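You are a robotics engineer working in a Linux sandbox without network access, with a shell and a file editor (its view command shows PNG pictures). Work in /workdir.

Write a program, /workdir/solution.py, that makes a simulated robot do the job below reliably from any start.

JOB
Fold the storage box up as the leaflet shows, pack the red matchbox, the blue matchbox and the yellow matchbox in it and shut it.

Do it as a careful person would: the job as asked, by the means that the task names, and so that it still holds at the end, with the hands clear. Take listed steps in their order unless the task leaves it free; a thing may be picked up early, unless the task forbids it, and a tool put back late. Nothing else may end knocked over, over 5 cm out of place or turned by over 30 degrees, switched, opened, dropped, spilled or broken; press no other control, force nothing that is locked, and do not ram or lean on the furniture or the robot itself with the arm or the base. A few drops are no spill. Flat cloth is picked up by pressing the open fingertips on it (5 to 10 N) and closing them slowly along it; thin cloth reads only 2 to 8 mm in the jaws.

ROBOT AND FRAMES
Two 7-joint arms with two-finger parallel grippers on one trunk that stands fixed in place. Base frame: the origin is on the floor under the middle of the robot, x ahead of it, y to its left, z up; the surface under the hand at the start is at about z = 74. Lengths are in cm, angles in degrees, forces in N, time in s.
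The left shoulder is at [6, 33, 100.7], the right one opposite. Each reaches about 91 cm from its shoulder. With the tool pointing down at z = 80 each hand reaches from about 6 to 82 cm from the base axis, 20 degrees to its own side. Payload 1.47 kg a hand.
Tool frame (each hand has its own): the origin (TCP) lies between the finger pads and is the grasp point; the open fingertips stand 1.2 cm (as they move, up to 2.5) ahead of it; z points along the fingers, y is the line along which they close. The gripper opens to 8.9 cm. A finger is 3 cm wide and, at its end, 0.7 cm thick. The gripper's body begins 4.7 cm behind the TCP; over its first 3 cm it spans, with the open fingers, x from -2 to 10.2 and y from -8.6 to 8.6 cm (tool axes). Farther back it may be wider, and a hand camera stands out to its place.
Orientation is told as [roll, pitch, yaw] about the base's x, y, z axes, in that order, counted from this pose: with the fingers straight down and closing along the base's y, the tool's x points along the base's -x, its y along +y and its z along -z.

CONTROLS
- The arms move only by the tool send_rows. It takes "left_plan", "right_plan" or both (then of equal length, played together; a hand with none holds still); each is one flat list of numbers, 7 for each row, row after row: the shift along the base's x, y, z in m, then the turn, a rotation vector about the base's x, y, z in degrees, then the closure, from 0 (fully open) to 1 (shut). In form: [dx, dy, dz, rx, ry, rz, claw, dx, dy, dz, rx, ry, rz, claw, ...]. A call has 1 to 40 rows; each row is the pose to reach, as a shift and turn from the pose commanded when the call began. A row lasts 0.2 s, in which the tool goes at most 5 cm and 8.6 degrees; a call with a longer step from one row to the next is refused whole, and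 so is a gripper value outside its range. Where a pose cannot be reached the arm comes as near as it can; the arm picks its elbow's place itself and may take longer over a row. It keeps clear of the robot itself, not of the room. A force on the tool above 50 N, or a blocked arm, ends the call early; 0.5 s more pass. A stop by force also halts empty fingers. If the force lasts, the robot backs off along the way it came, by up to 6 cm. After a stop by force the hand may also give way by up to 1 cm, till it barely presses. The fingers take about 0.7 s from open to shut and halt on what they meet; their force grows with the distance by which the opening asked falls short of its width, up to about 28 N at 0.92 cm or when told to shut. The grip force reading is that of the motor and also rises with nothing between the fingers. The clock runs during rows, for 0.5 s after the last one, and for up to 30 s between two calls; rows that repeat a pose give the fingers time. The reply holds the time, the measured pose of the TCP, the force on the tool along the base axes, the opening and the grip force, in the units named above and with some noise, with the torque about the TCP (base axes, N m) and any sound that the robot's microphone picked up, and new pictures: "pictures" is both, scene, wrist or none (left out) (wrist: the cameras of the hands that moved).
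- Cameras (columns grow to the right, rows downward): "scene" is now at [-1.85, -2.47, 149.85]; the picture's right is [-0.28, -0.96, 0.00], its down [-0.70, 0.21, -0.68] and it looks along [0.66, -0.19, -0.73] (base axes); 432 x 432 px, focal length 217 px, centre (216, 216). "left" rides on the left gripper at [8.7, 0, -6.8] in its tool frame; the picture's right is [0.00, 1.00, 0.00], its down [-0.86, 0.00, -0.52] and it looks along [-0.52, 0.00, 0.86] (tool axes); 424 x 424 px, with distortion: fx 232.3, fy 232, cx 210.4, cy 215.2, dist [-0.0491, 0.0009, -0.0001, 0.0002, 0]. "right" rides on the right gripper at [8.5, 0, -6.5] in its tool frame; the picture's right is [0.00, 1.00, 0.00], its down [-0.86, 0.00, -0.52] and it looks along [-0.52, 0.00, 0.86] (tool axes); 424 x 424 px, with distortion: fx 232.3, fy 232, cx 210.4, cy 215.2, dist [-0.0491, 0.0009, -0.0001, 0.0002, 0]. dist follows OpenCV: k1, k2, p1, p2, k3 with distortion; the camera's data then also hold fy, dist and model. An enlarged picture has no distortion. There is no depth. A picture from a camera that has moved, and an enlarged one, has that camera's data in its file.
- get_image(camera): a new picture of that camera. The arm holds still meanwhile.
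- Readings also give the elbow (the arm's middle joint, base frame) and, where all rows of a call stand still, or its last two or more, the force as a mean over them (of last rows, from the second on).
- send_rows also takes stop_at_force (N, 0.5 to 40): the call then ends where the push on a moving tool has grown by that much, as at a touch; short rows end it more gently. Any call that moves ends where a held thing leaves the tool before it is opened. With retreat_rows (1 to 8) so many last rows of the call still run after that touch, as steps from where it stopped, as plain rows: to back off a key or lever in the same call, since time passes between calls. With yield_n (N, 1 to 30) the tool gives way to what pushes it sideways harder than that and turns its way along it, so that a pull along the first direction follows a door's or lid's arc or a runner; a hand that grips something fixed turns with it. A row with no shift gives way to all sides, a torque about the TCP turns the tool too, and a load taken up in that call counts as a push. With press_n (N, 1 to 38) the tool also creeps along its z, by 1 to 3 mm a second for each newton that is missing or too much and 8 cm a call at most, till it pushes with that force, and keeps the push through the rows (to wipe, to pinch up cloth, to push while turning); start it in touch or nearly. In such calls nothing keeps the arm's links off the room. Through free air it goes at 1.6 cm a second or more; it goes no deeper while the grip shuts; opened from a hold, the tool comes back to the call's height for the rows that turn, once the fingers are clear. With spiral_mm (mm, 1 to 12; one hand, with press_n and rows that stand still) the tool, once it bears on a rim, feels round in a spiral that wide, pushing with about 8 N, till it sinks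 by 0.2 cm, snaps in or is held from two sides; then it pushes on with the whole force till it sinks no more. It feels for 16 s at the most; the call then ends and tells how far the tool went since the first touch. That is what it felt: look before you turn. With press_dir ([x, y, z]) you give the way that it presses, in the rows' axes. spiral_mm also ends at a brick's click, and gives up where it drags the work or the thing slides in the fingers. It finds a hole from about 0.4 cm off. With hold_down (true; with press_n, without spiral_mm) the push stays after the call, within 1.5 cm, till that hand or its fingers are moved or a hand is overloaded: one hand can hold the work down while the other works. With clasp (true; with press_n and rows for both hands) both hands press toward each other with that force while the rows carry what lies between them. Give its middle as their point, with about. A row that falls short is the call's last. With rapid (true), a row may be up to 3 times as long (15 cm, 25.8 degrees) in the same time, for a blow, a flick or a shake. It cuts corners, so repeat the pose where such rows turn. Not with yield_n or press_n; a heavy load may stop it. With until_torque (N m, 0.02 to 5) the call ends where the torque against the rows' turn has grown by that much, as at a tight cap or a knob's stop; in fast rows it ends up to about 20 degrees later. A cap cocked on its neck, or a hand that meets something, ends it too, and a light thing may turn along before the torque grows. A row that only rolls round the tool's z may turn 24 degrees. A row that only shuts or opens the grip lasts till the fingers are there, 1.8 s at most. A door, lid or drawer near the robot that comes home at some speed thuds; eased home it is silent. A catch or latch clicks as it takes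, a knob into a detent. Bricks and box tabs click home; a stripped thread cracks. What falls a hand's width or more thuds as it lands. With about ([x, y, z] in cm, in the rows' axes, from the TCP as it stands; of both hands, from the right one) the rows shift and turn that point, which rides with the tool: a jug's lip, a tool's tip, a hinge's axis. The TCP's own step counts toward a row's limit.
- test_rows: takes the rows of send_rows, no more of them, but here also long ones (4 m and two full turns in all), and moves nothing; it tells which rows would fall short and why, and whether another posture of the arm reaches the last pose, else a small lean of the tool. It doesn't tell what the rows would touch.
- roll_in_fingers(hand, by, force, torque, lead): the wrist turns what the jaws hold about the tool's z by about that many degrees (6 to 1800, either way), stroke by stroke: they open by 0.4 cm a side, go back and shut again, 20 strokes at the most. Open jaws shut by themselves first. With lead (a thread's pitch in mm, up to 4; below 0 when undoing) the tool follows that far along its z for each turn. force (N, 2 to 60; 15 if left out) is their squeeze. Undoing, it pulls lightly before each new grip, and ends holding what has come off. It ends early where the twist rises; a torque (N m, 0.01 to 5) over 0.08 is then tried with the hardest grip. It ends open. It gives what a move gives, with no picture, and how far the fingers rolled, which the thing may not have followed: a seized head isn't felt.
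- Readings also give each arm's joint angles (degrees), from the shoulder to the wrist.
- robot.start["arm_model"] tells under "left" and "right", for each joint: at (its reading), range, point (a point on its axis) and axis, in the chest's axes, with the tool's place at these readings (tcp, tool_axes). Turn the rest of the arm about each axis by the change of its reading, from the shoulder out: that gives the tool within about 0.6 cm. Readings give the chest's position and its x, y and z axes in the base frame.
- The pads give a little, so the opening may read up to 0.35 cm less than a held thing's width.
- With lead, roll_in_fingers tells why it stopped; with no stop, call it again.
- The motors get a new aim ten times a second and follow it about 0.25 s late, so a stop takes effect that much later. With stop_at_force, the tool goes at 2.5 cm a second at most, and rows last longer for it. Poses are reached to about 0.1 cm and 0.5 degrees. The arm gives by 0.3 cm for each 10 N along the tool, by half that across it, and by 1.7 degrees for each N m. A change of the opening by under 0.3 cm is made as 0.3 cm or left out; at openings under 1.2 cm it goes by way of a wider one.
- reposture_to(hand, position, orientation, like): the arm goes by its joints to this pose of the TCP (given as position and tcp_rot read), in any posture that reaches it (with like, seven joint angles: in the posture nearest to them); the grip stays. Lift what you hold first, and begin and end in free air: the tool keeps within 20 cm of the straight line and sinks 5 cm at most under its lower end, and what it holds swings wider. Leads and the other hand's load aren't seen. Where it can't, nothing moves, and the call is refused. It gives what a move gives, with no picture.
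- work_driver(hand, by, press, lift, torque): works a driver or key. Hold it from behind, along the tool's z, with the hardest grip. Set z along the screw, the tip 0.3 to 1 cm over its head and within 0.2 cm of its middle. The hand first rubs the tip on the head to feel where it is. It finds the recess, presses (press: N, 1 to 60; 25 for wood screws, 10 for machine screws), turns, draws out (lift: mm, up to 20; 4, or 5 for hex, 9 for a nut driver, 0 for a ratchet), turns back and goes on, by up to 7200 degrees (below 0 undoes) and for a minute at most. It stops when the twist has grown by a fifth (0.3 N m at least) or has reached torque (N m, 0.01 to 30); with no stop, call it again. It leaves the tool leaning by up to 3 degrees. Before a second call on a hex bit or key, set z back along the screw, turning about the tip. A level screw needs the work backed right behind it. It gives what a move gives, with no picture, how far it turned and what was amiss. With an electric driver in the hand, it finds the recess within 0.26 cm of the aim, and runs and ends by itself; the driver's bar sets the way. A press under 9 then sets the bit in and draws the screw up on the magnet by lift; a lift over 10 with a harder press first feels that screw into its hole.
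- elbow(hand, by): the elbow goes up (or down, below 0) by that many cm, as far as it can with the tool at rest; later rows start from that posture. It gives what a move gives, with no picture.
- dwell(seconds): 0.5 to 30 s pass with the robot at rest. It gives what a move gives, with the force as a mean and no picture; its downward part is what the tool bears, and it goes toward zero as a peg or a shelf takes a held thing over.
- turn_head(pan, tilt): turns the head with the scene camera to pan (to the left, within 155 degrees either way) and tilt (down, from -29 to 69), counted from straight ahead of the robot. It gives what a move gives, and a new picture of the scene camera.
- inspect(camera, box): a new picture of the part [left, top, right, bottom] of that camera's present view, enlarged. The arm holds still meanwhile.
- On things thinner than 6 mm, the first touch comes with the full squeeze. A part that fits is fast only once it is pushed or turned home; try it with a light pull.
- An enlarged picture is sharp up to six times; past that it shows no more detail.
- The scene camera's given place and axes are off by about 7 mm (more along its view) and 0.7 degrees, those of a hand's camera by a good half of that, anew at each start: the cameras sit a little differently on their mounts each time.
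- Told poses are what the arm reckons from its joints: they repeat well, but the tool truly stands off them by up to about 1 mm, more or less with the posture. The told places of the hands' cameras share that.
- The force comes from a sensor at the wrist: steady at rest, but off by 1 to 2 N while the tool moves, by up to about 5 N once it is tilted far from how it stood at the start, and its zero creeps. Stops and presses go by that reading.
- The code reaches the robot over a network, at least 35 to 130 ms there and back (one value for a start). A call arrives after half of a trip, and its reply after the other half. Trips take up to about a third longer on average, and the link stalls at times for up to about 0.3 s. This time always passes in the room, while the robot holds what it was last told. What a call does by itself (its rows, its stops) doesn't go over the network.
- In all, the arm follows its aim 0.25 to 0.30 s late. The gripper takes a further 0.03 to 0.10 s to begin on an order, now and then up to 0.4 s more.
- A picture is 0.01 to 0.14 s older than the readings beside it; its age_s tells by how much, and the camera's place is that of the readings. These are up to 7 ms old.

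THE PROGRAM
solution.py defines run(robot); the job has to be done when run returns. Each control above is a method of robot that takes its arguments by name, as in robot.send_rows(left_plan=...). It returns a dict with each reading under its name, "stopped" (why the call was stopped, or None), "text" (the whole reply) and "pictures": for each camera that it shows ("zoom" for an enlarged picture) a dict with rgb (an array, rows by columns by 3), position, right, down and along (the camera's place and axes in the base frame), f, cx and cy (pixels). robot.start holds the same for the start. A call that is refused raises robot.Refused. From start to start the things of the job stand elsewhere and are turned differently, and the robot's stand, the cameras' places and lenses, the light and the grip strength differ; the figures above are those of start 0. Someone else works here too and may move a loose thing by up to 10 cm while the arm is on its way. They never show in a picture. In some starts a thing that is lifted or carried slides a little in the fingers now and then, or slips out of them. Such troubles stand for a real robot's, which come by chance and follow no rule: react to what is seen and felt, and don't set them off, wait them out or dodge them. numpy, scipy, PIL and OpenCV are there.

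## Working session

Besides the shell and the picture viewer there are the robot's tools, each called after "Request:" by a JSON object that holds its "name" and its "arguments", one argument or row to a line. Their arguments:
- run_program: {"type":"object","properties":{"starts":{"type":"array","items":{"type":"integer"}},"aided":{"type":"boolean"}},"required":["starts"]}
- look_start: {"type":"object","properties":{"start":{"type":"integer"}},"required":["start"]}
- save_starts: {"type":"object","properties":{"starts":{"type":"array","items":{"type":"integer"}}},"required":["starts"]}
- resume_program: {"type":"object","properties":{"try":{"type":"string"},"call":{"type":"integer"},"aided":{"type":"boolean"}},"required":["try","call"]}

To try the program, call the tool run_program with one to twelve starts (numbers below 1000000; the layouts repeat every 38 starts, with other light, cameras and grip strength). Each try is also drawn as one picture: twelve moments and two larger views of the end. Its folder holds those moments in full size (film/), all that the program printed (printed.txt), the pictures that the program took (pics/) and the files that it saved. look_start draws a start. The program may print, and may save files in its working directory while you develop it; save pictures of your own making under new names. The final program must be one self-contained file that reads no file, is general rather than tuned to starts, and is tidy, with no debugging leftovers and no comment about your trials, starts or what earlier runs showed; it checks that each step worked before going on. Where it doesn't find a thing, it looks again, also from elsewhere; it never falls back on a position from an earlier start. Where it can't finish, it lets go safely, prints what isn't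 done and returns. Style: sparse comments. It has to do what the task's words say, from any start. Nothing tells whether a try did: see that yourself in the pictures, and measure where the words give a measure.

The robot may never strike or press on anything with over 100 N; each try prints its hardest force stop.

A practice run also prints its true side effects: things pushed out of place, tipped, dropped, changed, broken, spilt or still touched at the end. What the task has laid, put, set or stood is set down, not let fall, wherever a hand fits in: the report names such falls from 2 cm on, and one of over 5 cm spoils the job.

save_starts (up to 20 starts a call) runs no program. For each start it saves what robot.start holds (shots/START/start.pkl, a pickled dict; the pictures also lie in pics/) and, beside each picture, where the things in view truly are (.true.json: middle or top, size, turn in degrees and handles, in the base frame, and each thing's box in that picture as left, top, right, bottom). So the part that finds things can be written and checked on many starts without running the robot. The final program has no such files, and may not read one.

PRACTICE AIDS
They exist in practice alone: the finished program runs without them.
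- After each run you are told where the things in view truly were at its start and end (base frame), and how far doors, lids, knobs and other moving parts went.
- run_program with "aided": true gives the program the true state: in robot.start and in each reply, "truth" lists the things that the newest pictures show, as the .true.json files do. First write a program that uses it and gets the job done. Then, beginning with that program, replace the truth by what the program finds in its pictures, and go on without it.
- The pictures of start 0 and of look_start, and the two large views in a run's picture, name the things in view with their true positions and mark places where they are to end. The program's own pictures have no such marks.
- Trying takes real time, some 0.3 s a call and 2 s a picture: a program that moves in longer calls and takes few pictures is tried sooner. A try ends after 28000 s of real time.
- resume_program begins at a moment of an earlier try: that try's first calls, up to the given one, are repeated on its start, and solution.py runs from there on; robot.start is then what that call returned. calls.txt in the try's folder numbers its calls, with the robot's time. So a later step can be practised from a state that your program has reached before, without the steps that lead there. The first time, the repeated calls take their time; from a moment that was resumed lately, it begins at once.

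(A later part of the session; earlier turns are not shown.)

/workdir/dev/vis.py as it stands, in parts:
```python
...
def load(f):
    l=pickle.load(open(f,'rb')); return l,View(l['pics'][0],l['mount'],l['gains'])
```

Request:
{"name": "run_program", "arguments": {
  "starts": [52,63,53,23,56,48],
  "aided": true
}}

```text
start 52: the program ran to its end; ended at 218 s after 119 calls; force stops 0; side effects: none; picture: runs/092_start52/film.png
truly, at the start (base frame, cm): storage box middle [38.8, -14.5, 74.1], turned -90.0 degrees; red matchbox middle [70.5, 2.7, 74.8], turned -21.0 degrees; storage box inside top [39.2, -14.5, 74.2], turned -90.0 degrees; blue matchbox middle [54.1, -37.8, 74.8], turned -96.0 degrees; yellow matchbox middle [56.5, -4.2, 75.0], turned 159.0 degrees; short paste brush middle [49.4, 6.5, 83.6], turned -90.0 degrees; yellow little drawer middle [41.0, 15.5, 79.2], turned 0.0 degrees; glue pot middle [48.5, 6.5, 77.3], turned -90.0 degrees; storage box right inner wall middle [38.7, -31.6, 74.1], turned to -0.0 degrees (shut 90.0, open 0.0); storage box left inner wall middle [38.9, 2.6, 74.1], turned to 0.0 degrees (shut 90.0, open 0.0); red little drawer middle [54.5, 15.0, 79.2], turned -86.0 degrees; storage box right wall top middle [38.7, -28.8, 74.1], turned to -0.0 degrees (shut 90.0, open 0.0); storage box left wall top middle [38.9, -0.3, 74.1], turned to 0.0 degrees (shut 90.0, open 0.0); storage box right outer wall middle [38.7, -25.8, 74.1], turned to -0.0 degrees (shut 90.0, open 0.0); storage box left outer wall middle [38.9, -3.2, 74.1], turned to 0.0 degrees (shut 90.0, open 0.0); storage box right front ear middle [30.8, -25.1, 74.1], turned to -0.0 degrees (shut 90.0, open 0.0)
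truly, at the end (base frame, cm): storage box middle [35.7, -14.1, 74.1], turned -93.0 degrees; red matchbox middle [32.5, -69.5, 74.8], turned 0.0 degrees; storage box inside top [36.1, -14.2, 74.2], turned -93.0 degrees; blue matchbox middle [48.8, -69.7, 74.8], turned -180.0 degrees; yellow matchbox middle [40.5, -69.6, 74.8], turned -180.0 degrees; yellow little drawer middle [41.0, 15.5, 79.2], turned 0.0 degrees; storage box left front ear middle [30.6, -3.2, 76.6], turned to -0.4 degrees (shut 90.0, open 0.0); storage box right front ear middle [29.5, -24.5, 76.6], turned to -0.4 degrees (shut 90.0, open 0.0); storage box right inner wall middle [34.8, -31.2, 74.1], turned to 0.0 degrees (shut 90.0, open 0.0); storage box left inner wall middle [36.6, 2.9, 74.1], turned to 0.0 degrees (shut 90.0, open 0.0); storage box right wall top middle [34.9, -28.4, 74.1], turned to 0.0 degrees (shut 90.0, open 0.0); short paste brush middle [49.4, 6.5, 83.6], turned -90.0 degrees; storage box left wall top middle [36.5, 0.1, 74.1], turned to 0.0 degrees (shut 90.0, open 0.0); storage box right outer wall middle [35.1, -25.4, 74.1], turned to 0.0 degrees (shut 90.0, open 0.0); storage box left outer wall middle [36.3, -2.9, 74.1], turned to -0.0 degrees (shut 90.0, open 0.0); glue pot middle [48.5, 6.5, 77.3], turned -90.0 degrees
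truly, parts that move: storage box right inner wall turns from 90 (shut) to 0 (open) degrees: -0 at the start, -0 to -0 on the way, 0 at the end; storage box left inner wall turns from 90 (shut) to 0 (open) degrees: 0 at the start, 0 to 0 on the way, 0 at the end; storage box right wall top turns from 90 (shut) to 0 (open) degrees: -0 at the start, -0 to -0 on the way, 0 at the end; storage box left wall top turns from 90 (shut) to 0 (open) degrees: 0 at the start, 0 to 0 on the way, 0 at the end; storage box right outer wall turns from 90 (shut) to 0 (open) degrees: -0 at the start, -0 to 0.1 on the way, 0 at the end; storage box left outer wall turns from 90 (shut) to 0 (open) degrees: 0 at the start, 0 to 0 on the way, -0 at the end; storage box right front ear turns from 90 (shut) to 0 (open) degrees: -0 at the start, -6.9 to 0.2 on the way, -0.4 at the end; storage box right back ear turns from 90 (shut) to 0 (open) degrees: 0 at the start, 0 to 1.4 on the way, 1.3 at the end
end 119 front t218

start 63: the program ran to its end; ended at 218 s after 118 calls; force stops 0; side effects: none; picture: runs/092_start63/film.png
truly, at the start (base frame, cm): storage box middle [38.1, -25.9, 74.1], turned -80.0 degrees; red matchbox middle [60.5, -15.5, 75.0], turned -7.0 degrees; storage box inside top [38.5, -25.8, 74.2], turned -80.0 degrees; blue matchbox middle [49.0, -54.9, 74.8], turned 30.0 degrees; yellow matchbox middle [61.0, -7.9, 74.8], turned -136.0 degrees; short paste brush middle [49.4, -3.5, 83.6], turned -90.0 degrees; glue pot middle [48.5, -3.5, 77.3], turned -90.0 degrees; yellow little drawer middle [41.0, 5.5, 79.2], turned 0.0 degrees; storage box left back ear middle [43.9, -13.9, 74.1], turned to 0.0 degrees (shut 90.0, open 0.0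); red little drawer middle [54.5, 5.0, 79.2], turned -86.0 degrees; storage box left lid wing middle [52.2, -13.3, 74.1], turned to 0.0 degrees (shut 90.0, open 0.0); storage box left wall top middle [35.5, -11.9, 74.1], turned to -0.0 degrees (shut 90.0, open 0.0); storage box left inner wall middle [35.0, -9.0, 74.1], turned to -0.0 degrees (shut 90.0, open 0.0); storage box left outer wall middle [36.1, -14.8, 74.1], turned to 0.0 degrees (shut 90.0, open 0.0); storage box back wall middle [46.0, -24.4, 74.1], turned to -0.0 degrees (shut 90.0, open 0.0); storage box lid middle [53.8, -23.0, 74.1], turned to -0.0 degrees (shut 90.0, open 0.0)
truly, at the end (base frame, cm): storage box middle [35.2, -22.3, 74.1], turned -94.0 degrees; red matchbox middle [40.5, -69.5, 74.8], turned 0.0 degrees; storage box inside top [35.6, -22.3, 74.2], turned -94.0 degrees; yellow matchbox middle [32.9, -69.7, 74.8], turned -180.0 degrees; yellow little drawer middle [41.0, 5.5, 79.2], turned 0.0 degrees; storage box left front ear middle [30.4, -11.2, 76.6], turned to -0.2 degrees (shut 90.0, open 0.0); storage box right inner wall middle [34.1, -39.3, 74.1], turned to 0.0 degrees (shut 90.0, open 0.0); storage box right front ear middle [28.9, -32.5, 76.6], turned to -0.2 degrees (shut 90.0, open 0.0); storage box left inner wall middle [36.4, -5.2, 74.1], turned to 0.0 degrees (shut 90.0, open 0.0); storage box right wall top middle [34.3, -36.5, 74.1], turned to 0.0 degrees (shut 90.0, open 0.0); storage box left wall top middle [36.2, -8.1, 74.1], turned to 0.0 degrees (shut 90.0, open 0.0); short paste brush middle [49.4, -3.5, 83.6], turned -90.0 degrees; storage box right outer wall middle [34.5, -33.5, 74.1], turned to 0.0 degrees (shut 90.0, open 0.0); storage box left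 outer wall middle [36.0, -11.0, 74.1], turned to 0.0 degrees (shut 90.0, open 0.0); glue pot middle [48.5, -3.5, 77.3], turned -90.0 degrees; storage box right back ear middle [42.4, -33.4, 74.2], turned to 1.3 degrees (shut 90.0, open 0.0)
truly, parts that move: storage box left back ear turns from 90 (shut) to 0 (open) degrees: 0 at the start, 0 to 0.6 on the way, 0.6 at the end; storage box left lid wing turns from 90 (shut) to 0 (open) degrees: 0 at the start, 0 to 0.7 on the way, 0.7 at the end; storage box left wall top turns from 90 (shut) to 0 (open) degrees: -0 at the start, -0 to -0 on the way, 0 at the end; storage box left inner wall turns from 90 (shut) to 0 (open) degrees: -0 at the start, -0 to -0 on the way, 0 at the end; storage box left outer wall turns from 90 (shut) to 0 (open) degrees: 0 at the start, 0 to 0.1 on the way, 0 at the end; storage box back wall turns from 90 (shut) to 0 (open) degrees: -0 at the start, -0 to -0 on the way, 0 at the end; storage box lid turns from 90 (shut) to 0 (open) degrees: -0 at the start, -0 to -0 on the way, -0 at the end; storage box right inner wall turns from 90 (shut) to 0 (open) degrees: -0 at the start, -0 to -0 on the way, 0 at the end
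end 118 front t218

start 53: the program ran to its end; ended at 219 s after 119 calls; force stops 0; side effects: none; picture: runs/092_start53/film.png
truly, at the start (base frame, cm): storage box middle [32.5, -21.2, 74.1], turned -96.0 degrees; red matchbox middle [55.6, -9.5, 74.8], turned -41.0 degrees; storage box inside top [32.9, -21.2, 74.2], turned -96.0 degrees; blue matchbox middle [41.8, -44.5, 74.8], turned 148.0 degrees; yellow matchbox middle [52.9, -0.7, 74.8], turned -157.0 degrees; short paste brush middle [44.4, 1.5, 83.6], turned -90.0 degrees; storage box right lid wing middle [47.5, -32.6, 74.1], turned to 0.0 degrees (shut 90.0, open 0.0); storage box right back ear middle [39.2, -32.6, 74.1], turned to 0.0 degrees (shut 90.0, open 0.0); storage box right inner wall middle [30.7, -38.2, 74.1], turned to 0.0 degrees (shut 90.0, open 0.0); storage box right wall top middle [31.0, -35.3, 74.1], turned to 0.0 degrees (shut 90.0, open 0.0); storage box right outer wall middle [31.3, -32.4, 74.1], turned to -0.0 degrees (shut 90.0, open 0.0); glue pot middle [43.5, 1.5, 77.3], turned -90.0 degrees; red little drawer middle [49.5, 10.0, 79.2], turned -86.0 degrees; yellow little drawer middle [36.0, 10.5, 79.2], turned 0.0 degrees; storage box lid middle [48.4, -22.9, 74.1], turned to -0.0 degrees (shut 90.0, open 0.0); storage box back wall middle [40.5, -22.1, 74.1], turned to -0.0 degrees (shut 90.0, open 0.0)
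truly, at the end (base frame, cm): storage box middle [30.7, -19.9, 74.1], turned -93.0 degrees; red matchbox middle [40.6, -69.1, 74.8], turned 0.0 degrees; storage box inside top [31.1, -19.9, 74.2], turned -93.0 degrees; yellow matchbox middle [32.6, -69.1, 74.8], turned 180.0 degrees; yellow little drawer middle [36.0, 10.5, 79.2], turned 0.0 degrees; storage box left front ear middle [25.6, -8.9, 76.6], turned to -0.2 degrees (shut 90.0, open 0.0); storage box right inner wall middle [29.8, -37.0, 74.1], turned to 0.0 degrees (shut 90.0, open 0.0); storage box right front ear middle [24.5, -30.2, 76.6], turned to -0.2 degrees (shut 90.0, open 0.0); storage box left inner wall middle [31.5, -2.8, 74.1], turned to 0.0 degrees (shut 90.0, open 0.0); short paste brush middle [44.4, 1.5, 83.6], turned -90.0 degrees; storage box right wall top middle [29.9, -34.1, 74.1], turned to 0.0 degrees (shut 90.0, open 0.0); storage box left wall top middle [31.4, -5.7, 74.1], turned to 0.0 degrees (shut 90.0, open 0.0); storage box right outer wall middle [30.1, -31.2, 74.1], turned to 0.3 degrees (shut 90.0, open 0.0); storage box left outer wall middle [31.2, -8.6, 74.1], turned to 0.0 degrees (shut 90.0, open 0.0); glue pot middle [43.5, 1.5, 77.3], turned -90.0 degrees; storage box right back ear middle [38.0, -30.9, 74.2], turned to 1.3 degrees (shut 90.0, open 0.0)
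truly, parts that move: storage box right lid wing turns from 90 (shut) to 0 (open) degrees: 0 at the start, 0 to 1.4 on the way, 1.4 at the end; storage box right back ear turns from 90 (shut) to 0 (open) degrees: 0 at the start, 0 to 1.4 on the way, 1.3 at the end; storage box right inner wall turns from 90 (shut) to 0 (open) degrees: 0 at the start, 0 to 0 on the way, 0 at the end; storage box right wall top turns from 90 (shut) to 0 (open) degrees: 0 at the start, 0 to 0 on the way, 0 at the end; storage box right outer wall turns from 90 (shut) to 0 (open) degrees: -0 at the start, -0 to 0.3 on the way, 0.3 at the end; storage box lid turns from 90 (shut) to 0 (open) degrees: -0 at the start, -0.1 to -0 on the way, -0 at the end; storage box back wall turns from 90 (shut) to 0 (open) degrees: -0 at the start, -0 to -0 on the way, 0 at the end; storage box tuck flap turns from 90 (shut) to 0 (open) degrees: -0 at the start, -0 to 0.6 on the way, 0.6 at the end
end 119 front t218

start 23: the program ran to its end; ended at 239 s after 131 calls; force stops 0; side effects: none; picture: runs/092_start23/film.png
truly, at the start (base frame, cm): storage box middle [50.6, -22.1, 74.1], turned -78.0 degrees; red matchbox middle [66.3, -0.8, 74.8], turned -10.0 degrees; storage box inside top [50.9, -22.0, 74.2], turned -78.0 degrees; blue matchbox middle [75.8, -44.4, 74.8], turned 83.0 degrees; yellow matchbox middle [76.1, 3.8, 74.8], turned 166.0 degrees; storage box right front ear middle [45.1, -34.2, 74.1], turned to -0.0 degrees (shut 90.0, open 0.0); storage box front wall middle [42.7, -23.8, 74.1], turned to 0.0 degrees (shut 90.0, open 0.0); short paste brush middle [64.4, 6.5, 83.6], turned -90.0 degrees; storage box right outer wall middle [52.9,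 -33.2, 74.1], turned to -0.0 degrees (shut 90.0, open 0.0); storage box right wall top middle [53.5, -36.0, 74.1], turned to 0.0 degrees (shut 90.0, open 0.0); storage box right inner wall middle [54.1, -38.8, 74.1], turned to 0.0 degrees (shut 90.0, open 0.0); yellow little drawer middle [56.0, 15.5, 79.2], turned 0.0 degrees; storage box right back ear middle [60.5, -30.9, 74.1], turned to 0.0 degrees (shut 90.0, open 0.0); storage box left inner wall middle [47.0, -5.4, 74.1], turned to 0.0 degrees (shut 90.0, open 0.0); storage box back wall middle [58.4, -20.4, 74.1], turned to -0.0 degrees (shut 90.0, open 0.0); storage box left front ear middle [40.6, -13.3, 74.1], turned to -0.0 degrees (shut 90.0, open 0.0)
truly, at the end (base frame, cm): storage box middle [49.0, -14.6, 74.1], turned -94.0 degrees; red matchbox middle [53.2, -64.5, 74.8], turned 0.0 degrees; storage box inside top [49.4, -14.7, 74.2], turned -94.0 degrees; blue matchbox middle [61.5, -64.9, 74.8], turned 0.0 degrees; yellow matchbox middle [45.2, -64.4, 74.8], turned 180.0 degrees; storage box left front ear middle [44.0, -3.6, 76.6], turned to -0.6 degrees (shut 90.0, open 0.0); yellow little drawer middle [56.0, 15.5, 79.2], turned 0.0 degrees; storage box right inner wall middle [47.9, -31.7, 74.1], turned to 0.0 degrees (shut 90.0, open 0.0); storage box right front ear middle [42.6, -24.9, 76.6], turned to -0.6 degrees (shut 90.0, open 0.0); storage box left inner wall middle [50.1, 2.4, 74.1], turned to 0.0 degrees (shut 90.0, open 0.0); storage box right wall top middle [48.1, -28.8, 74.1], turned to -0.0 degrees (shut 90.0, open 0.0); storage box left wall top middle [49.9, -0.4, 74.1], turned to 0.0 degrees (shut 90.0, open 0.0); storage box right outer wall middle [48.2, -25.9, 74.1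], turned to 0.0 degrees (shut 90.0, open 0.0); short paste brush middle [64.4, 6.5, 83.6], turned -90.0 degrees; storage box left outer wall middle [49.7, -3.4, 74.1], turned to 0.1 degrees (shut 90.0, open 0.0); storage box right back ear middle [56.2, -25.8, 74.2], turned to 1.3 degrees (shut 90.0, open 0.0)
truly, parts that move: storage box right front ear turns from 90 (shut) to 0 (open) degrees: -0 at the start, -5.7 to -0 on the way, -0.6 at the end; storage box front wall turns from 90 (shut) to 0 (open) degrees: 0 at the start, 0 to 140.5 on the way, 83.5 at the end; storage box right outer wall turns from 90 (shut) to 0 (open) degrees: -0 at the start, -0 to -0 on the way, 0 at the end; storage box right wall top turns from 90 (shut) to 0 (open) degrees: 0 at the start, 0 to 0 on the way, -0 at the end; storage box right inner wall turns from 90 (shut) to 0 (open) degrees: 0 at the start, 0 to 0 on the way, 0 at the end; storage box right back ear turns from 90 (shut) to 0 (open) degrees: 0 at the start, 0 to 1.4 on the way, 1.3 at the end; storage box left inner wall turns from 90 (shut) to 0 (open) degrees: 0 at the start, 0 to 0 on the way, 0 at the end; storage box back wall turns from 90 (shut) to 0 (open) degrees: -0 at the start, -0 to -0 on the way, -0 at the end
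end 131 front t239

start 56: the program ran to its end; ended at 302 s after 152 calls; force stops 0; side effects: none; picture: runs/092_start56/film.png
truly, at the start (base frame, cm): storage box middle [48.8, -35.5, 74.1], turned -51.0 degrees; red matchbox middle [59.7, -11.9, 74.8], turned 52.0 degrees; storage box inside top [49.2, -35.3, 74.2], turned -51.0 degrees; blue matchbox middle [64.7, -58.2, 74.8], turned -95.0 degrees; yellow matchbox middle [66.4, -4.7, 74.8], turned -8.0 degrees; short paste brush middle [59.4, -3.5, 83.6], turned -90.0 degrees; yellow little drawer middle [51.0, 5.5, 79.2], turned 0.0 degrees; glue pot middle [58.5, -3.5, 77.3], turned -90.0 degrees; red little drawer middle [64.5, 5.0, 79.2], turned -86.0 degrees; storage box right front ear middle [49.4, -48.8, 74.1], turned to -0.0 degrees (shut 90.0, open 0.0); storage box front wall middle [42.6, -40.6, 74.1], turned to 0.0 degrees (shut 90.0, open 0.0); storage box left lid wing middle [55.3, -17.8, 74.1], turned to 0.0 degrees (shut 90.0, open 0.0); little chest middle [59.5, 20.7, 78.4], turned -90.0 degrees; storage box right outer wall middle [56.0, -44.3, 74.1], turned to -0.0 degrees (shut 90.0, open 0.0); storage box right wall top middle [57.8, -46.6, 74.1], turned to 0.0 degrees (shut 90.0, open 0.0); storage box left back ear middle [48.3, -22.3, 74.1], turned to 0.0 degrees (shut 90.0, open 0.0)
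truly, at the end (base frame, cm): storage box middle [44.3, -24.0, 74.1], turned -93.0 degrees; red matchbox middle [48.8, -67.7, 74.8], turned 1.0 degrees; storage box inside top [44.7, -24.0, 74.2], turned -93.0 degrees; yellow matchbox middle [40.6, -67.4, 74.8], turned 0.0 degrees; yellow little drawer middle [51.0, 5.5, 79.2], turned 0.0 degrees; storage box left front ear middle [39.2, -13.0, 76.6], turned to -0.3 degrees (shut 90.0, open 0.0); storage box right inner wall middle [43.4, -41.0, 74.1], turned to -0.0 degrees (shut 90.0, open 0.0); storage box right front ear middle [38.1, -34.3, 76.6], turned to -0.3 degrees (shut 90.0, open 0.0); storage box left inner wall middle [45.2, -6.9, 74.1], turned to 0.0 degrees (shut 90.0, open 0.0); storage box right wall top middle [43.6, -38.2, 74.1], turned to -0.0 degrees (shut 90.0, open 0.0); storage box left wall top middle [45.0, -9.7, 74.1], turned to 0.0 degrees (shut 90.0, open 0.0); short paste brush middle [59.4, -3.5, 83.6], turned -90.0 degrees; storage box right outer wall middle [43.7, -35.2, 74.1], turned to 0.0 degrees (shut 90.0, open 0.0); storage box left outer wall middle [44.9, -12.7, 74.1], turned to 0.0 degrees (shut 90.0, open 0.0); glue pot middle [58.5, -3.5, 77.3], turned -90.0 degrees; storage box right back ear middle [51.6, -35.0, 74.2], turned to 1.3 degrees (shut 90.0, open 0.0)
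truly, parts that move: storage box right front ear turns from 90 (shut) to 0 (open) degrees: -0 at the start, -7.5 to -0 on the way, -0.3 at the end; storage box front wall turns from 90 (shut) to 0 (open) degrees: 0 at the start, 0 to 141.4 on the way, 84.1 at the end; storage box left lid wing turns from 90 (shut) to 0 (open) degrees: 0 at the start, 0 to 0.8 on the way, 0.8 at the end; storage box right outer wall turns from 90 (shut) to 0 (open) degrees: -0 at the start, -0 to 0.1 on the way, 0 at the end; storage box right wall top turns from 90 (shut) to 0 (open) degrees: 0 at the start, 0 to 0 on the way, -0 at the end; storage box left back ear turns from 90 (shut) to 0 (open) degrees: 0 at the start, 0 to 0.7 on the way, 0.6 at the end; storage box right inner wall turns from 90 (shut) to 0 (open) degrees: 0 at the start, 0 to 0 on the way, -0 at the end; storage box left front ear turns from 90 (shut) to 0 (open) degrees: -0 at the start, -7.5 to 0.4 on the way, -0.3 at the end
end 152 front t302

start 48: the program ran to its end; ended at 232 s after 117 calls; force stops 0; side effects: none; picture: runs/092_start48/film.png
truly, at the start (base frame, cm): storage box middle [50.8, -26.6, 74.1], turned -113.0 degrees; red matchbox middle [67.0, -3.8, 74.8], turned -176.0 degrees; storage box inside top [51.2, -26.8, 74.2], turned -113.0 degrees; blue matchbox middle [70.0, -40.6, 75.0], turned 6.0 degrees; yellow matchbox middle [70.1, 6.7, 74.8], turned 55.0 degrees; storage box right outer wall middle [46.3, -37.0, 74.1], turned to 0.0 degrees (shut 90.0, open 0.0); storage box right front ear middle [39.4, -33.3, 74.1], turned to -0.0 degrees (shut 90.0, open 0.0); storage box right wall top middle [45.2, -39.7, 74.1], turned to -0.0 degrees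 (shut 90.0, open 0.0); storage box right inner wall middle [44.0, -42.3, 74.1], turned to -0.0 degrees (shut 90.0, open 0.0); storage box right back ear middle [53.8, -39.5, 74.1], turned to 0.0 degrees (shut 90.0, open 0.0); storage box front wall middle [43.5, -23.4, 74.1], turned to 0.0 degrees (shut 90.0, open 0.0); storage box back wall middle [58.2, -29.8, 74.1], turned to -0.0 degrees (shut 90.0, open 0.0); short paste brush middle [59.4, 6.5, 83.6], turned -90.0 degrees; yellow little drawer middle [51.0, 15.5, 79.2], turned 0.0 degrees; storage box right lid wing middle [61.8, -42.0, 74.1], turned to 0.0 degrees (shut 90.0, open 0.0); storage box left front ear middle [47.8, -13.7, 74.1], turned to -0.0 degrees (shut 90.0, open 0.0)
truly, at the end (base frame, cm): storage box middle [44.0, -15.7, 74.1], turned -94.0 degrees; red matchbox middle [48.5, -66.0, 74.8], turned 180.0 degrees; storage box inside top [44.4, -15.7, 74.2], turned -94.0 degrees; blue matchbox middle [56.8, -66.6, 74.8], turned 0.0 degrees; yellow matchbox middle [41.0, -66.6, 74.8], turned 0.0 degrees; storage box left front ear middle [39.0, -4.7, 76.6], turned to -0.6 degrees (shut 90.0, open 0.0); storage box right inner wall middle [42.9, -32.8, 74.2], turned to 0.0 degrees (shut 90.0, open 0.0); storage box right front ear middle [37.6, -26.0, 76.6], turned to -0.6 degrees (shut 90.0, open 0.0); yellow little drawer middle [51.0, 15.5, 79.2], turned 0.0 degrees; storage box left inner wall middle [45.1, 1.4, 74.1], turned to 0.0 degrees (shut 90.0, open 0.0); storage box right wall top middle [43.1, -29.9, 74.1], turned to 0.0 degrees (shut 90.0, open 0.0); storage box left wall top middle [44.9, -1.5, 74.1], turned to 0.0 degrees (shut 90.0, open 0.0); storage box right outer wall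 middle [43.2, -27.0, 74.1], turned to 0.4 degrees (shut 90.0, open 0.0); short paste brush middle [59.4, 6.5, 83.6], turned -90.0 degrees; storage box left outer wall middle [44.7, -4.4, 74.1], turned to 0.0 degrees (shut 90.0, open 0.0); storage box right back ear middle [51.2, -26.9, 74.2], turned to 1.3 degrees (shut 90.0, open 0.0)
truly, parts that move: storage box right outer wall turns from 90 (shut) to 0 (open) degrees: 0 at the start, 0 to 0.4 on the way, 0.4 at the end; storage box right front ear turns from 90 (shut) to 0 (open) degrees: -0 at the start, -6 to -0 on the way, -0.6 at the end; storage box right wall top turns from 90 (shut) to 0 (open) degrees: -0 at the start, -0 to -0 on the way, 0 at the end; storage box right inner wall turns from 90 (shut) to 0 (open) degrees: -0 at the start, -0 to -0 on the way, 0 at the end; storage box right back ear turns from 90 (shut) to 0 (open) degrees: 0 at the start, 0 to 1.4 on the way, 1.3 at the end; storage box front wall turns from 90 (shut) to 0 (open) degrees: 0 at the start, 0 to 140.7 on the way, 83.6 at the end; storage box back wall turns from 90 (shut) to 0 (open) degrees: -0 at the start, -0 to 0.1 on the way, 0 at the end; storage box right lid wing turns from 90 (shut) to 0 (open) degrees: 0 at the start, 0 to 1.4 on the way, 1.4 at the end
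end 117 front t232
```

```bash
cd /workdir; cp dev/final_084.py solution.py; python - <<'E'
import pickle,glob,numpy as np
for f in sorted(glob.glob('runs/092*/joints.pkl')):
    J=[j for j in pickle.load(open(f,'rb')) if j[1]=='front' and j[2]=='left']
    for i,j in enumerate(J[:-2]):
        if 86<j[5][2]<89.5 and J[i+1][5][2]<76:
            print(f.split('/')[1], j[3], np.round(j[5],1), J[i+1][3], J[i+2][3])
E
grep -h '^!!' runs/092*/trace.txt | cut -c1-200; for s in 52 63 53 23 56 48; do grep "^@.* box " runs/092_start$s/trace.txt | tail -1; grep -h " front .* l tip" runs/092_start$s/trace.txt | sed -n 4,8p | cut -c1-140; done
```

```text
092_start23 [49.6, 11.9, 10.9, 119.8, -40.4, 41.0, 156.3] [ 38.9 -11.   88.5] [77.6, 32.6, -24.1, 120.4, -35.1, 18.3, 175.8] [49.1, 42.9, -7.4, 88.0, 7.1, 49.9, 123.9]
092_start48 [32.8, 11.9, 35.1, 120.9, -45.3, 47.3, 164.7] [ 34.  -12.   88.6] [92.3, 32.3, -33.0, 125.3, -25.5, 16.6, 174.3] [62.0, 39.2, -17.5, 96.3, 15.5, 47.4, 122.6]
092_start52 [22.0, 6.1, 51.2, 127.3, -33.1, 47.8, 162.2] [ 26.2 -10.6  88.3] [97.1, 25.3, -29.9, 133.4, -21.8, 18.2, 175.5] [73.5, 29.2, -21.7, 113.9, 17.0, 39.9, 125.8]
092_start53 [44.4, 12.8, 37.6, 118.6, -35.8, 52.1, 170.9] [ 21.2 -16.2  88.4] [105.6, 30.5, -30.3, 125.6, -11.7, 22.7, 175.1] [85.3, 33.3, -26.8, 108.9, 21.7, 42.6, 131.0]
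092_start56 [60.6, 17.1, 6.7, 113.7, -40.6, 35.0, 164.4] [ 34.1 -19.9  88.9] [90.6, 39.0, -30.1, 117.1, -18.2, 8.3, 172.2] [61.1, 50.8, -13.4, 74.7, 12.6, 56.3, 130.5]
092_start63 [37.0, 16.1, 40.0, 116.9, -41.3, 45.2, 170.1] [ 25.7 -18.6  88.5] [94.2, 32.3, -24.9, 123.0, -17.1, 15.2, 175.3] [73.1, 39.2, -17.9, 96.5, 15.5, 47.2, 133.3]
!! 5 survey r right hand out of reach, approached as far as the arm can: row 4 (row 4: joint 7 at its end (1 is at the shoulder); short by 0.7 cm and 9.0 degrees)
!! 6 survey r right hand out of reach, approached as far as the arm can: row 1 (row 1: joint 7 at its end (1 is at the shoulder); short by 0.7 cm and 8.0 degrees)
!! 7 survey r right hand out of reach, approached as far as the arm can: row 1 (row 1: joint 7 at its end (1 is at the shoulder); short by 0.6 cm and 8.0 degrees)
!! 8 survey r right hand out of reach, approached as far as the arm can: row 1 (row 1: joint 7 at its end (1 is at the shoulder); short by 0.6 cm and 8.0 degrees)
!! 9 survey r right hand out of reach, approached as far as the arm can: row 1 (row 1: joint 7 at its end (1 is at the shoulder); short by 0.6 cm and 8.0 degrees)
!! 10 survey r right hand out of reach, approached as far as the arm can: row 1 (row 1: joint 7 at its end (1 is at the shoulder); short by 0.6 cm and 8.0 degrees)
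@ 118 front box [ 35.4 -14.1] -3 err [-0.3 -0. ] 0 FW=91/84
108 front t184 l tip[-3.8 -8.8 14.3] F[ 0.3  0.2 -0.7] w8.89  
109 front t187 l tip[-5.  -6.7 -0.4] F[ 0.4 -0.1 -0.3] w8.89  
110 front t191 l tip[-5.   2.9  2.5] F[-0.3 -1.4  5.4] w8.93 RFE=-3 RBE=1 FW=140 LFE=-3 x=35.7 y=-14.1 yaw=-3 
112 front t204 l tip[-5.1 -1.6  8.5] F[ 0.3 -0.   0. ] w8.89 RFE=-0 FW=84 LFE=-0 RLW=1 
113 front t207 l tip[-21.9  -4.9  17.1] F[-0.  -0.1 -0.2] w0.00  
@ 117 front box [ 35.1 -22.4] -3 err [-0.1 -0.1] 1 FW=90/84
107 front t182 l tip[-3.8 -8.8 14.5] F[0.3 0.4 0.1] w8.88  
108 front t185 l tip[-5.2 -6.6 -0.4] F[0.2 0.6 0.2] w8.88  
109 front t188 l tip[-5.1  2.8  2.3] F[-1.6 -2.7  4.7] w8.88 RFE=-4 RBE=1 FW=140 LFE=-4 x=35.3 yaw=-4 
111 front t202 l tip[-5.2 -1.7  8.4] F[ 0.1  0.  -0.1] w8.88 RFE=-0 FW=84 LFE=-0 RLW=1 
112 front t205 l tip[-22.  -5.  17.] F[ 0.6 -0.4 -0.4] w0.00  
@ 118 front box [ 30.5 -19.9] -3 err [-0.2 -0. ] 0 FW=88/84
108 front t187 l tip[-3.8 -8.8 14.4] F[ 0.2  0.3 -0.7] w8.88  
109 front t190 l tip[-5.1 -6.7 -0.5] F[ 0.   0.  -0.9] w8.88  
110 front t193 l tip[-5.1  2.8  2.5] F[-0.7 -1.7  4.6] w8.88 RBE=1 FW=140 RFE=-3 LFE=-3 x=30.7 y=-19.8 yaw=-3 
112 front t207 l tip[-5.2 -1.7  8.5] F[ 0.1  0.  -0.4] w8.88 RLW=1 FW=84 RFE=-0 LFE=-0 
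113 front t209 l tip[-22.   -5.   16.9] F[-0.3  0.1 -0.9] w0.00  
@ 130 front box [ 48.9 -14.7] -3 err [-0.1 -0.1] 1 FW=84/84
120 front t206 l tip[-3.9 -9.4 14.5] F[-0.1  0.   0.1] w8.88  
121 front t209 l tip[-5.  -6.7  0.2] F[0.1 0.1 0.2] w8.88  
122 front t212 l tip[-5.1  2.9  2.3] F[-0.5 -1.4  4.9] w8.88 RFE=-3 FW=140 RBE=1 LFE=-3 x=49.0 y=-14.6 yaw=-4 
124 front t226 l tip[-5.2 -1.7  8.4] F[0.  0.  0.2] w8.88 RFE=-1 FW=84 LFE=-1 RLW=1 
125 front t229 l tip[-22.   -4.9  17. ] F[0.  0.1 0.1] w0.00  
@ 151 front box [ 44.2 -24. ] -3 err [-0.1  0. ] 0 FW=89/84
141 front t267 l tip[-4.  -9.5 14.9] F[ 0.9 -0.3  0. ] w8.88  
142 front t270 l tip[-5.3 -6.8  0.2] F[ 1.8 -0.5 -0.1] w8.88  
143 front t274 l tip[-5.2  2.9  2.4] F[-0.7 -2.2  5.3] w8.88 RFE=-4 FW=140 LFE=-4 RBE=1 x=44.3 yaw=-3 
145 front t288 l tip[-5.2 -1.8  8.4] F[ 0.6 -0.7  0. ] w8.88 RFE=-0 FW=84 LFE=-0 RLW=1 
146 front t291 l tip[-22.1  -5.   16.9] F[0.4 0.  0.1] w0.00  
@ 116 front box [ 43.8 -15.8] -3 err [-0.2 -0.1] 1 FW=90/84
106 front t200 l tip[-3.9 -9.3 14.6] F[-0.9  0.9 -0.9] w8.87  
107 front t202 l tip[-5.2 -6.6  0.2] F[-0.7  1.2 -0.5] w8.87  
108 front t206 l tip[-5.3  2.9  2.4] F[-0.8 -2.3  4.8] w8.87 RFE=-3 RBE=1 FW=140 LFE=-3 x=44.0 yaw=-4 
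110 front t220 l tip[-5.3 -1.7  8.4] F[-0.1 -0.1  0.2] w8.87 RFE=-1 FW=84 LFE=-1 
111 front t222 l tip[-22.1  -5.1  17. ] F[0.6 0.6 1. ] w0.00  
```

```bash
cd /workdir; cp dev/d_fold_091.py src/d_fold.py; cat src/[a-e]*_*.py > solution.py; cp solution.py dev/final_093.py; diff dev/final_084.py solution.py; python -c "import solution"
```

```text
1026c1026,1027
<         arms, box, pivot = self.arms, self.box, (0, 3.5, 0)
---
>         arms, box = self.arms, self.box
>         pivot = 0, np.clip(41 - box.origin[0], 3.5, 9), 0  # near the shoulder an outward stroke digs in
```

Request:
{"name": "run_program", "arguments": {
  "starts": [114,115,116,117,118,119,120,122,128,129,139,188]
}}

```text
start 114: the program ran to its end; ended at 1029 s after 541 calls; force stops 0; side effects: none; picture: runs/093_start114/film.png
truly, at the start (base frame, cm): storage box middle [48.3, -33.9, 74.1], turned -85.0 degrees; red matchbox middle [58.5, -11.3, 74.8], turned -7.0 degrees; storage box inside top [48.7, -33.9, 74.2], turned -85.0 degrees; blue matchbox middle [66.4, -51.8, 74.8], turned -1.0 degrees; yellow matchbox middle [74.0, -3.6, 74.8], turned -108.0 degrees; short paste brush middle [59.4, 1.5, 83.6], turned -90.0 degrees; yellow little drawer middle [51.0, 10.5, 79.2], turned 0.0 degrees; storage box left inner wall middle [46.9, -16.9, 74.1], turned to 0.0 degrees (shut 90.0, open 0.0); glue pot middle [58.5, 1.5, 77.3], turned -90.0 degrees; storage box left wall top middle [47.1, -19.8, 74.1], turned to 0.0 degrees (shut 90.0, open 0.0); storage box right wall top middle [49.5, -48.1, 74.1], turned to 0.0 degrees (shut 90.0, open 0.0); storage box right outer wall middle [49.3, -45.2, 74.1], turned to -0.0 degrees (shut 90.0, open 0.0);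 storage box right inner wall middle [49.8, -51.0, 74.1], turned to 0.0 degrees (shut 90.0, open 0.0); storage box right front ear middle [41.4, -45.2, 74.1], turned to -0.0 degrees (shut 90.0, open 0.0); storage box left outer wall middle [47.4, -22.7, 74.1], turned to -0.0 degrees (shut 90.0, open 0.0); storage box right back ear middle [57.1, -43.9, 74.1], turned to 0.0 degrees (shut 90.0, open 0.0)
truly, at the end (base frame, cm): storage box middle [44.2, -29.4, 74.1], turned -77.0 degrees; red matchbox middle [45.2, -34.2, 75.0], turned 12.0 degrees; storage box inside top [44.6, -29.3, 74.2], turned -77.0 degrees; blue matchbox middle [42.9, -24.8, 75.0], turned 12.0 degrees; yellow matchbox middle [44.1, -29.5, 75.0], turned -168.0 degrees; storage box right wall top middle [46.1, -37.6, 79.5], turned to 89.4 degrees (shut 90.0, open 0.0); storage box left wall top middle [42.4, -21.2, 79.5], turned to 88.3 degrees (shut 90.0, open 0.0); storage box left front ear middle [39.4, -21.9, 76.7], turned to 89.5 degrees (shut 90.0, open 0.0); storage box right outer wall middle [46.1, -37.8, 76.8], turned to 89.5 degrees (shut 90.0, open 0.0); storage box left outer wall middle [42.3, -21.0, 76.8], turned to 89.5 degrees (shut 90.0, open 0.0); storage box right lid wing middle [45.9, -37.0, 77.3], turned to 88.9 degrees (shut 90.0, open 0.0); storage box left lid wing middle [42.5, -21.9, 77.3], turned to 91.0 degrees (shut 90.0, open 0.0); storage box left inner wall middle [42.5, -21.5, 76.9], turned to 90.9 degrees (shut 90.0, open 0.0); storage box right back ear middle [49.0, -36.9, 76.6], turned to 89.5 degrees (shut 90.0, open 0.0); storage box left back ear middle [45.3, -20.6, 76.6], turned to 89.5 degrees (shut 90.0, open 0.0); storage box lid middle [44.3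, -29.4, 79.3], turned to 91.5 degrees (shut 90.0, open 0.0)
truly, parts that move: storage box left inner wall turns from 90 (shut) to 0 (open) degrees: 0 at the start, 0 to 105.8 on the way, 90.9 at the end; storage box left wall top turns from 90 (shut) to 0 (open) degrees: 0 at the start, -0.3 to 103 on the way, 88.3 at the end; storage box right wall top turns from 90 (shut) to 0 (open) degrees: 0 at the start, 0 to 103.5 on the way, 89.4 at the end; storage box right outer wall turns from 90 (shut) to 0 (open) degrees: -0 at the start, -0 to 90.4 on the way, 89.5 at the end; storage box right inner wall turns from 90 (shut) to 0 (open) degrees: 0 at the start, 0 to 106.3 on the way, 89.8 at the end; storage box right front ear turns from 90 (shut) to 0 (open) degrees: -0 at the start, -8.7 to 162.3 on the way, 89.5 at the end; storage box left outer wall turns from 90 (shut) to 0 (open) degrees: -0 at the start, -0 to 90.5 on the way, 89.5 at the end; storage box right back ear turns from 90 (shut) to 0 (open) degrees: 0 at the start, -3.8 to 161.5 on the way, 89.5 at the end
The box is folded, packed and shut.

start 115: the program ran to its end; ended at 1169 s after 590 calls; force stops 0; side effects: none; picture: runs/093_start115/film.png
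truly, at the start (base frame, cm): storage box middle [57.8, -24.7, 74.1], turned -113.0 degrees; red matchbox middle [81.3, -13.4, 74.8], turned -51.0 degrees; storage box inside top [58.2, -24.9, 74.2], turned -113.0 degrees; blue matchbox middle [67.2, -47.6, 74.8], turned -4.0 degrees; yellow matchbox middle [79.4, 2.0, 74.8], turned -124.0 degrees; storage box right inner wall middle [51.1, -40.4, 74.1], turned to 0.0 degrees (shut 90.0, open 0.0); storage box right wall top middle [52.2, -37.8, 74.1], turned to 0.0 degrees (shut 90.0, open 0.0); storage box right outer wall middle [53.4, -35.1, 74.1], turned to -0.0 degrees (shut 90.0, open 0.0); storage box right front ear middle [46.4, -31.4, 74.1], turned to -0.0 degrees (shut 90.0, open 0.0); storage box right back ear middle [60.9, -37.6, 74.1], turned to 0.0 degrees (shut 90.0, open 0.0); short paste brush middle [69.4, 1.5, 83.6], turned -90.0 degrees; yellow little drawer middle [61.0, 10.5, 79.2], turned 0.0 degrees; storage box left front ear middle [54.8, -11.8, 74.1], turned to -0.0 degrees (shut 90.0, open 0.0); storage box right lid wing middle [68.9, -40.0, 74.1], turned to 0.0 degrees (shut 90.0, open 0.0); storage box front wall middle [50.5, -21.6, 74.1], turned to 0.0 degrees (shut 90.0, open 0.0); glue pot middle [68.5, 1.5, 77.3], turned -90.0 degrees
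truly, at the end (base frame, cm): storage box middle [53.4, -26.1, 74.1], turned -84.0 degrees; red matchbox middle [53.7, -31.3, 75.0], turned 7.0 degrees; storage box inside top [53.8, -26.1, 74.2], turned -84.0 degrees; blue matchbox middle [52.9, -21.0, 75.0], turned 4.0 degrees; yellow matchbox middle [53.2, -26.1, 75.0], turned -174.0 degrees; storage box right wall top middle [54.2, -34.5, 79.5], turned to 89.0 degrees (shut 90.0, open 0.0); storage box left wall top middle [52.6, -17.8, 79.5], turned to 88.9 degrees (shut 90.0, open 0.0); storage box left front ear middle [49.6, -18.1, 76.7], turned to 89.5 degrees (shut 90.0, open 0.0); storage box right front ear middle [51.2, -34.7, 76.7], turned to 89.5 degrees (shut 90.0, open 0.0); storage box right outer wall middle [54.2, -34.7, 76.8], turned to 89.5 degrees (shut 90.0, open 0.0); storage box left outer wall middle [52.6, -17.6, 76.8], turned to 89.5 degrees (shut 90.0, open 0.0); storage box right lid wing middle [54.1, -33.9, 77.3], turned to 89.0 degrees (shut 90.0, open 0.0); storage box right inner wall middle [54.2, -34.2, 76.9], turned to 90.2 degrees (shut 90.0, open 0.0); storage box left inner wall middle [52.6, -18.1, 76.9], turned to 90.4 degrees (shut 90.0, open 0.0); storage box right back ear middle [57.2, -34.2, 76.6], turned to 89.5 degrees (shut 90.0, open 0.0); storage box left back ear middle [55.6, -17.5, 76.6], turned to 89.5 degrees (shut 90.0, open 0.0)
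truly, parts that move: storage box right inner wall turns from 90 (shut) to 0 (open) degrees: 0 at the start, 0 to 99.2 on the way, 90.2 at the end; storage box right wall top turns from 90 (shut) to 0 (open) degrees: 0 at the start, 0 to 103.5 on the way, 89 at the end; storage box right outer wall turns from 90 (shut) to 0 (open) degrees: -0 at the start, -0 to 90.4 on the way, 89.5 at the end; storage box right front ear turns from 90 (shut) to 0 (open) degrees: -0 at the start, -6.3 to 162.3 on the way, 89.5 at the end; storage box right back ear turns from 90 (shut) to 0 (open) degrees: 0 at the start, -4.3 to 160.2 on the way, 89.5 at the end; storage box left front ear turns from 90 (shut) to 0 (open) degrees: -0 at the start, -6.3 to 164.1 on the way, 89.5 at the end; storage box right lid wing turns from 90 (shut) to 0 (open) degrees: 0 at the start, -12.6 to 153.1 on the way, 89 at the end; storage box front wall turns from 90 (shut) to 0 (open) degrees: 0 at the start, 0 to 140.8 on the way, 89.7 at the end
The box is folded, packed and shut.

start 116: the program ran to its end; ended at 1085 s after 564 calls; force stops 0; side effects: none; picture: runs/093_start116/film.png
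truly, at the start (base frame, cm): storage box middle [54.4, -22.5, 74.1], turned -87.0 degrees; red matchbox middle [72.3, 5.3, 74.8], turned -30.0 degrees; storage box inside top [54.8, -22.5, 74.2], turned -87.0 degrees; blue matchbox middle [68.7, -40.1, 74.8], turned -161.0 degrees; yellow matchbox middle [73.9, -5.0, 74.8], turned -31.0 degrees; yellow little drawer middle [56.0, 15.5, 79.2], turned 0.0 degrees; short paste brush middle [64.4, 6.5, 83.6], turned -90.0 degrees; storage box right inner wall middle [55.3, -39.6, 74.1], turned to 0.0 degrees (shut 90.0, open 0.0); storage box right front ear middle [47.1, -33.6, 74.1], turned to -0.0 degrees (shut 90.0, open 0.0); storage box right wall top middle [55.2, -36.7, 74.1], turned to 0.0 degrees (shut 90.0, open 0.0); storage box right outer wall middle [55.0, -33.8, 74.1], turned to -0.0 degrees (shut 90.0, open 0.0); glue pot middle [63.5, 6.5, 77.3], turned -90.0 degrees; storage box left inner wall middle [53.6, -5.4, 74.1], turned to 0.0 degrees (shut 90.0, open 0.0); storage box right back ear middle [62.9, -32.8, 74.1], turned to 0.0 degrees (shut 90.0, open 0.0); storage box left wall top middle [53.7, -8.3, 74.1], turned to 0.0 degrees (shut 90.0, open 0.0); red little drawer middle [69.5, 15.0, 79.2], turned -86.0 degrees
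truly, at the end (base frame, cm): storage box middle [48.7, -28.5, 74.1], turned -81.0 degrees; red matchbox middle [49.5, -33.5, 75.0], turned 11.0 degrees; yellow matchbox middle [48.6, -28.6, 75.0], turned 9.0 degrees; storage box right wall top middle [50.1, -36.8, 79.5], turned to 89.4 degrees (shut 90.0, open 0.0); storage box left wall top middle [47.4, -20.2, 79.5], turned to 88.4 degrees (shut 90.0, open 0.0); storage box left front ear middle [44.4, -20.8, 76.7], turned to 89.5 degrees (shut 90.0, open 0.0); storage box right outer wall middle [50.1, -37.0, 76.8], turned to 89.5 degrees (shut 90.0, open 0.0); storage box left outer wall middle [47.4, -20.0, 76.8], turned to 89.5 degrees (shut 90.0, open 0.0); storage box right lid wing middle [50.0, -36.2, 77.3], turned to 89.7 degrees (shut 90.0, open 0.0); storage box left lid wing middle [47.4, -20.9, 77.3], turned to 89.9 degrees (shut 90.0, open 0.0); storage box left inner wall middle [47.4, -20.5, 76.9], turned to 90.9 degrees (shut 90.0, open 0.0); storage box right back ear middle [53.0, -36.3, 76.6], turned to 89.5 degrees (shut 90.0, open 0.0); storage box left back ear middle [50.3, -19.8, 76.6], turned to 89.5 degrees (shut 90.0, open 0.0); storage box lid middle [48.8, -28.5, 79.3], turned to 91.5 degrees (shut 90.0, open 0.0); storage box front wall middle [43.5, -29.4, 76.8], turned to 89.7 degrees (shut 90.0, open 0.0); storage box tuck flap middle [43.6, -29.3, 76.7], turned to 88.0 degrees (shut 90.0, open 0.0)
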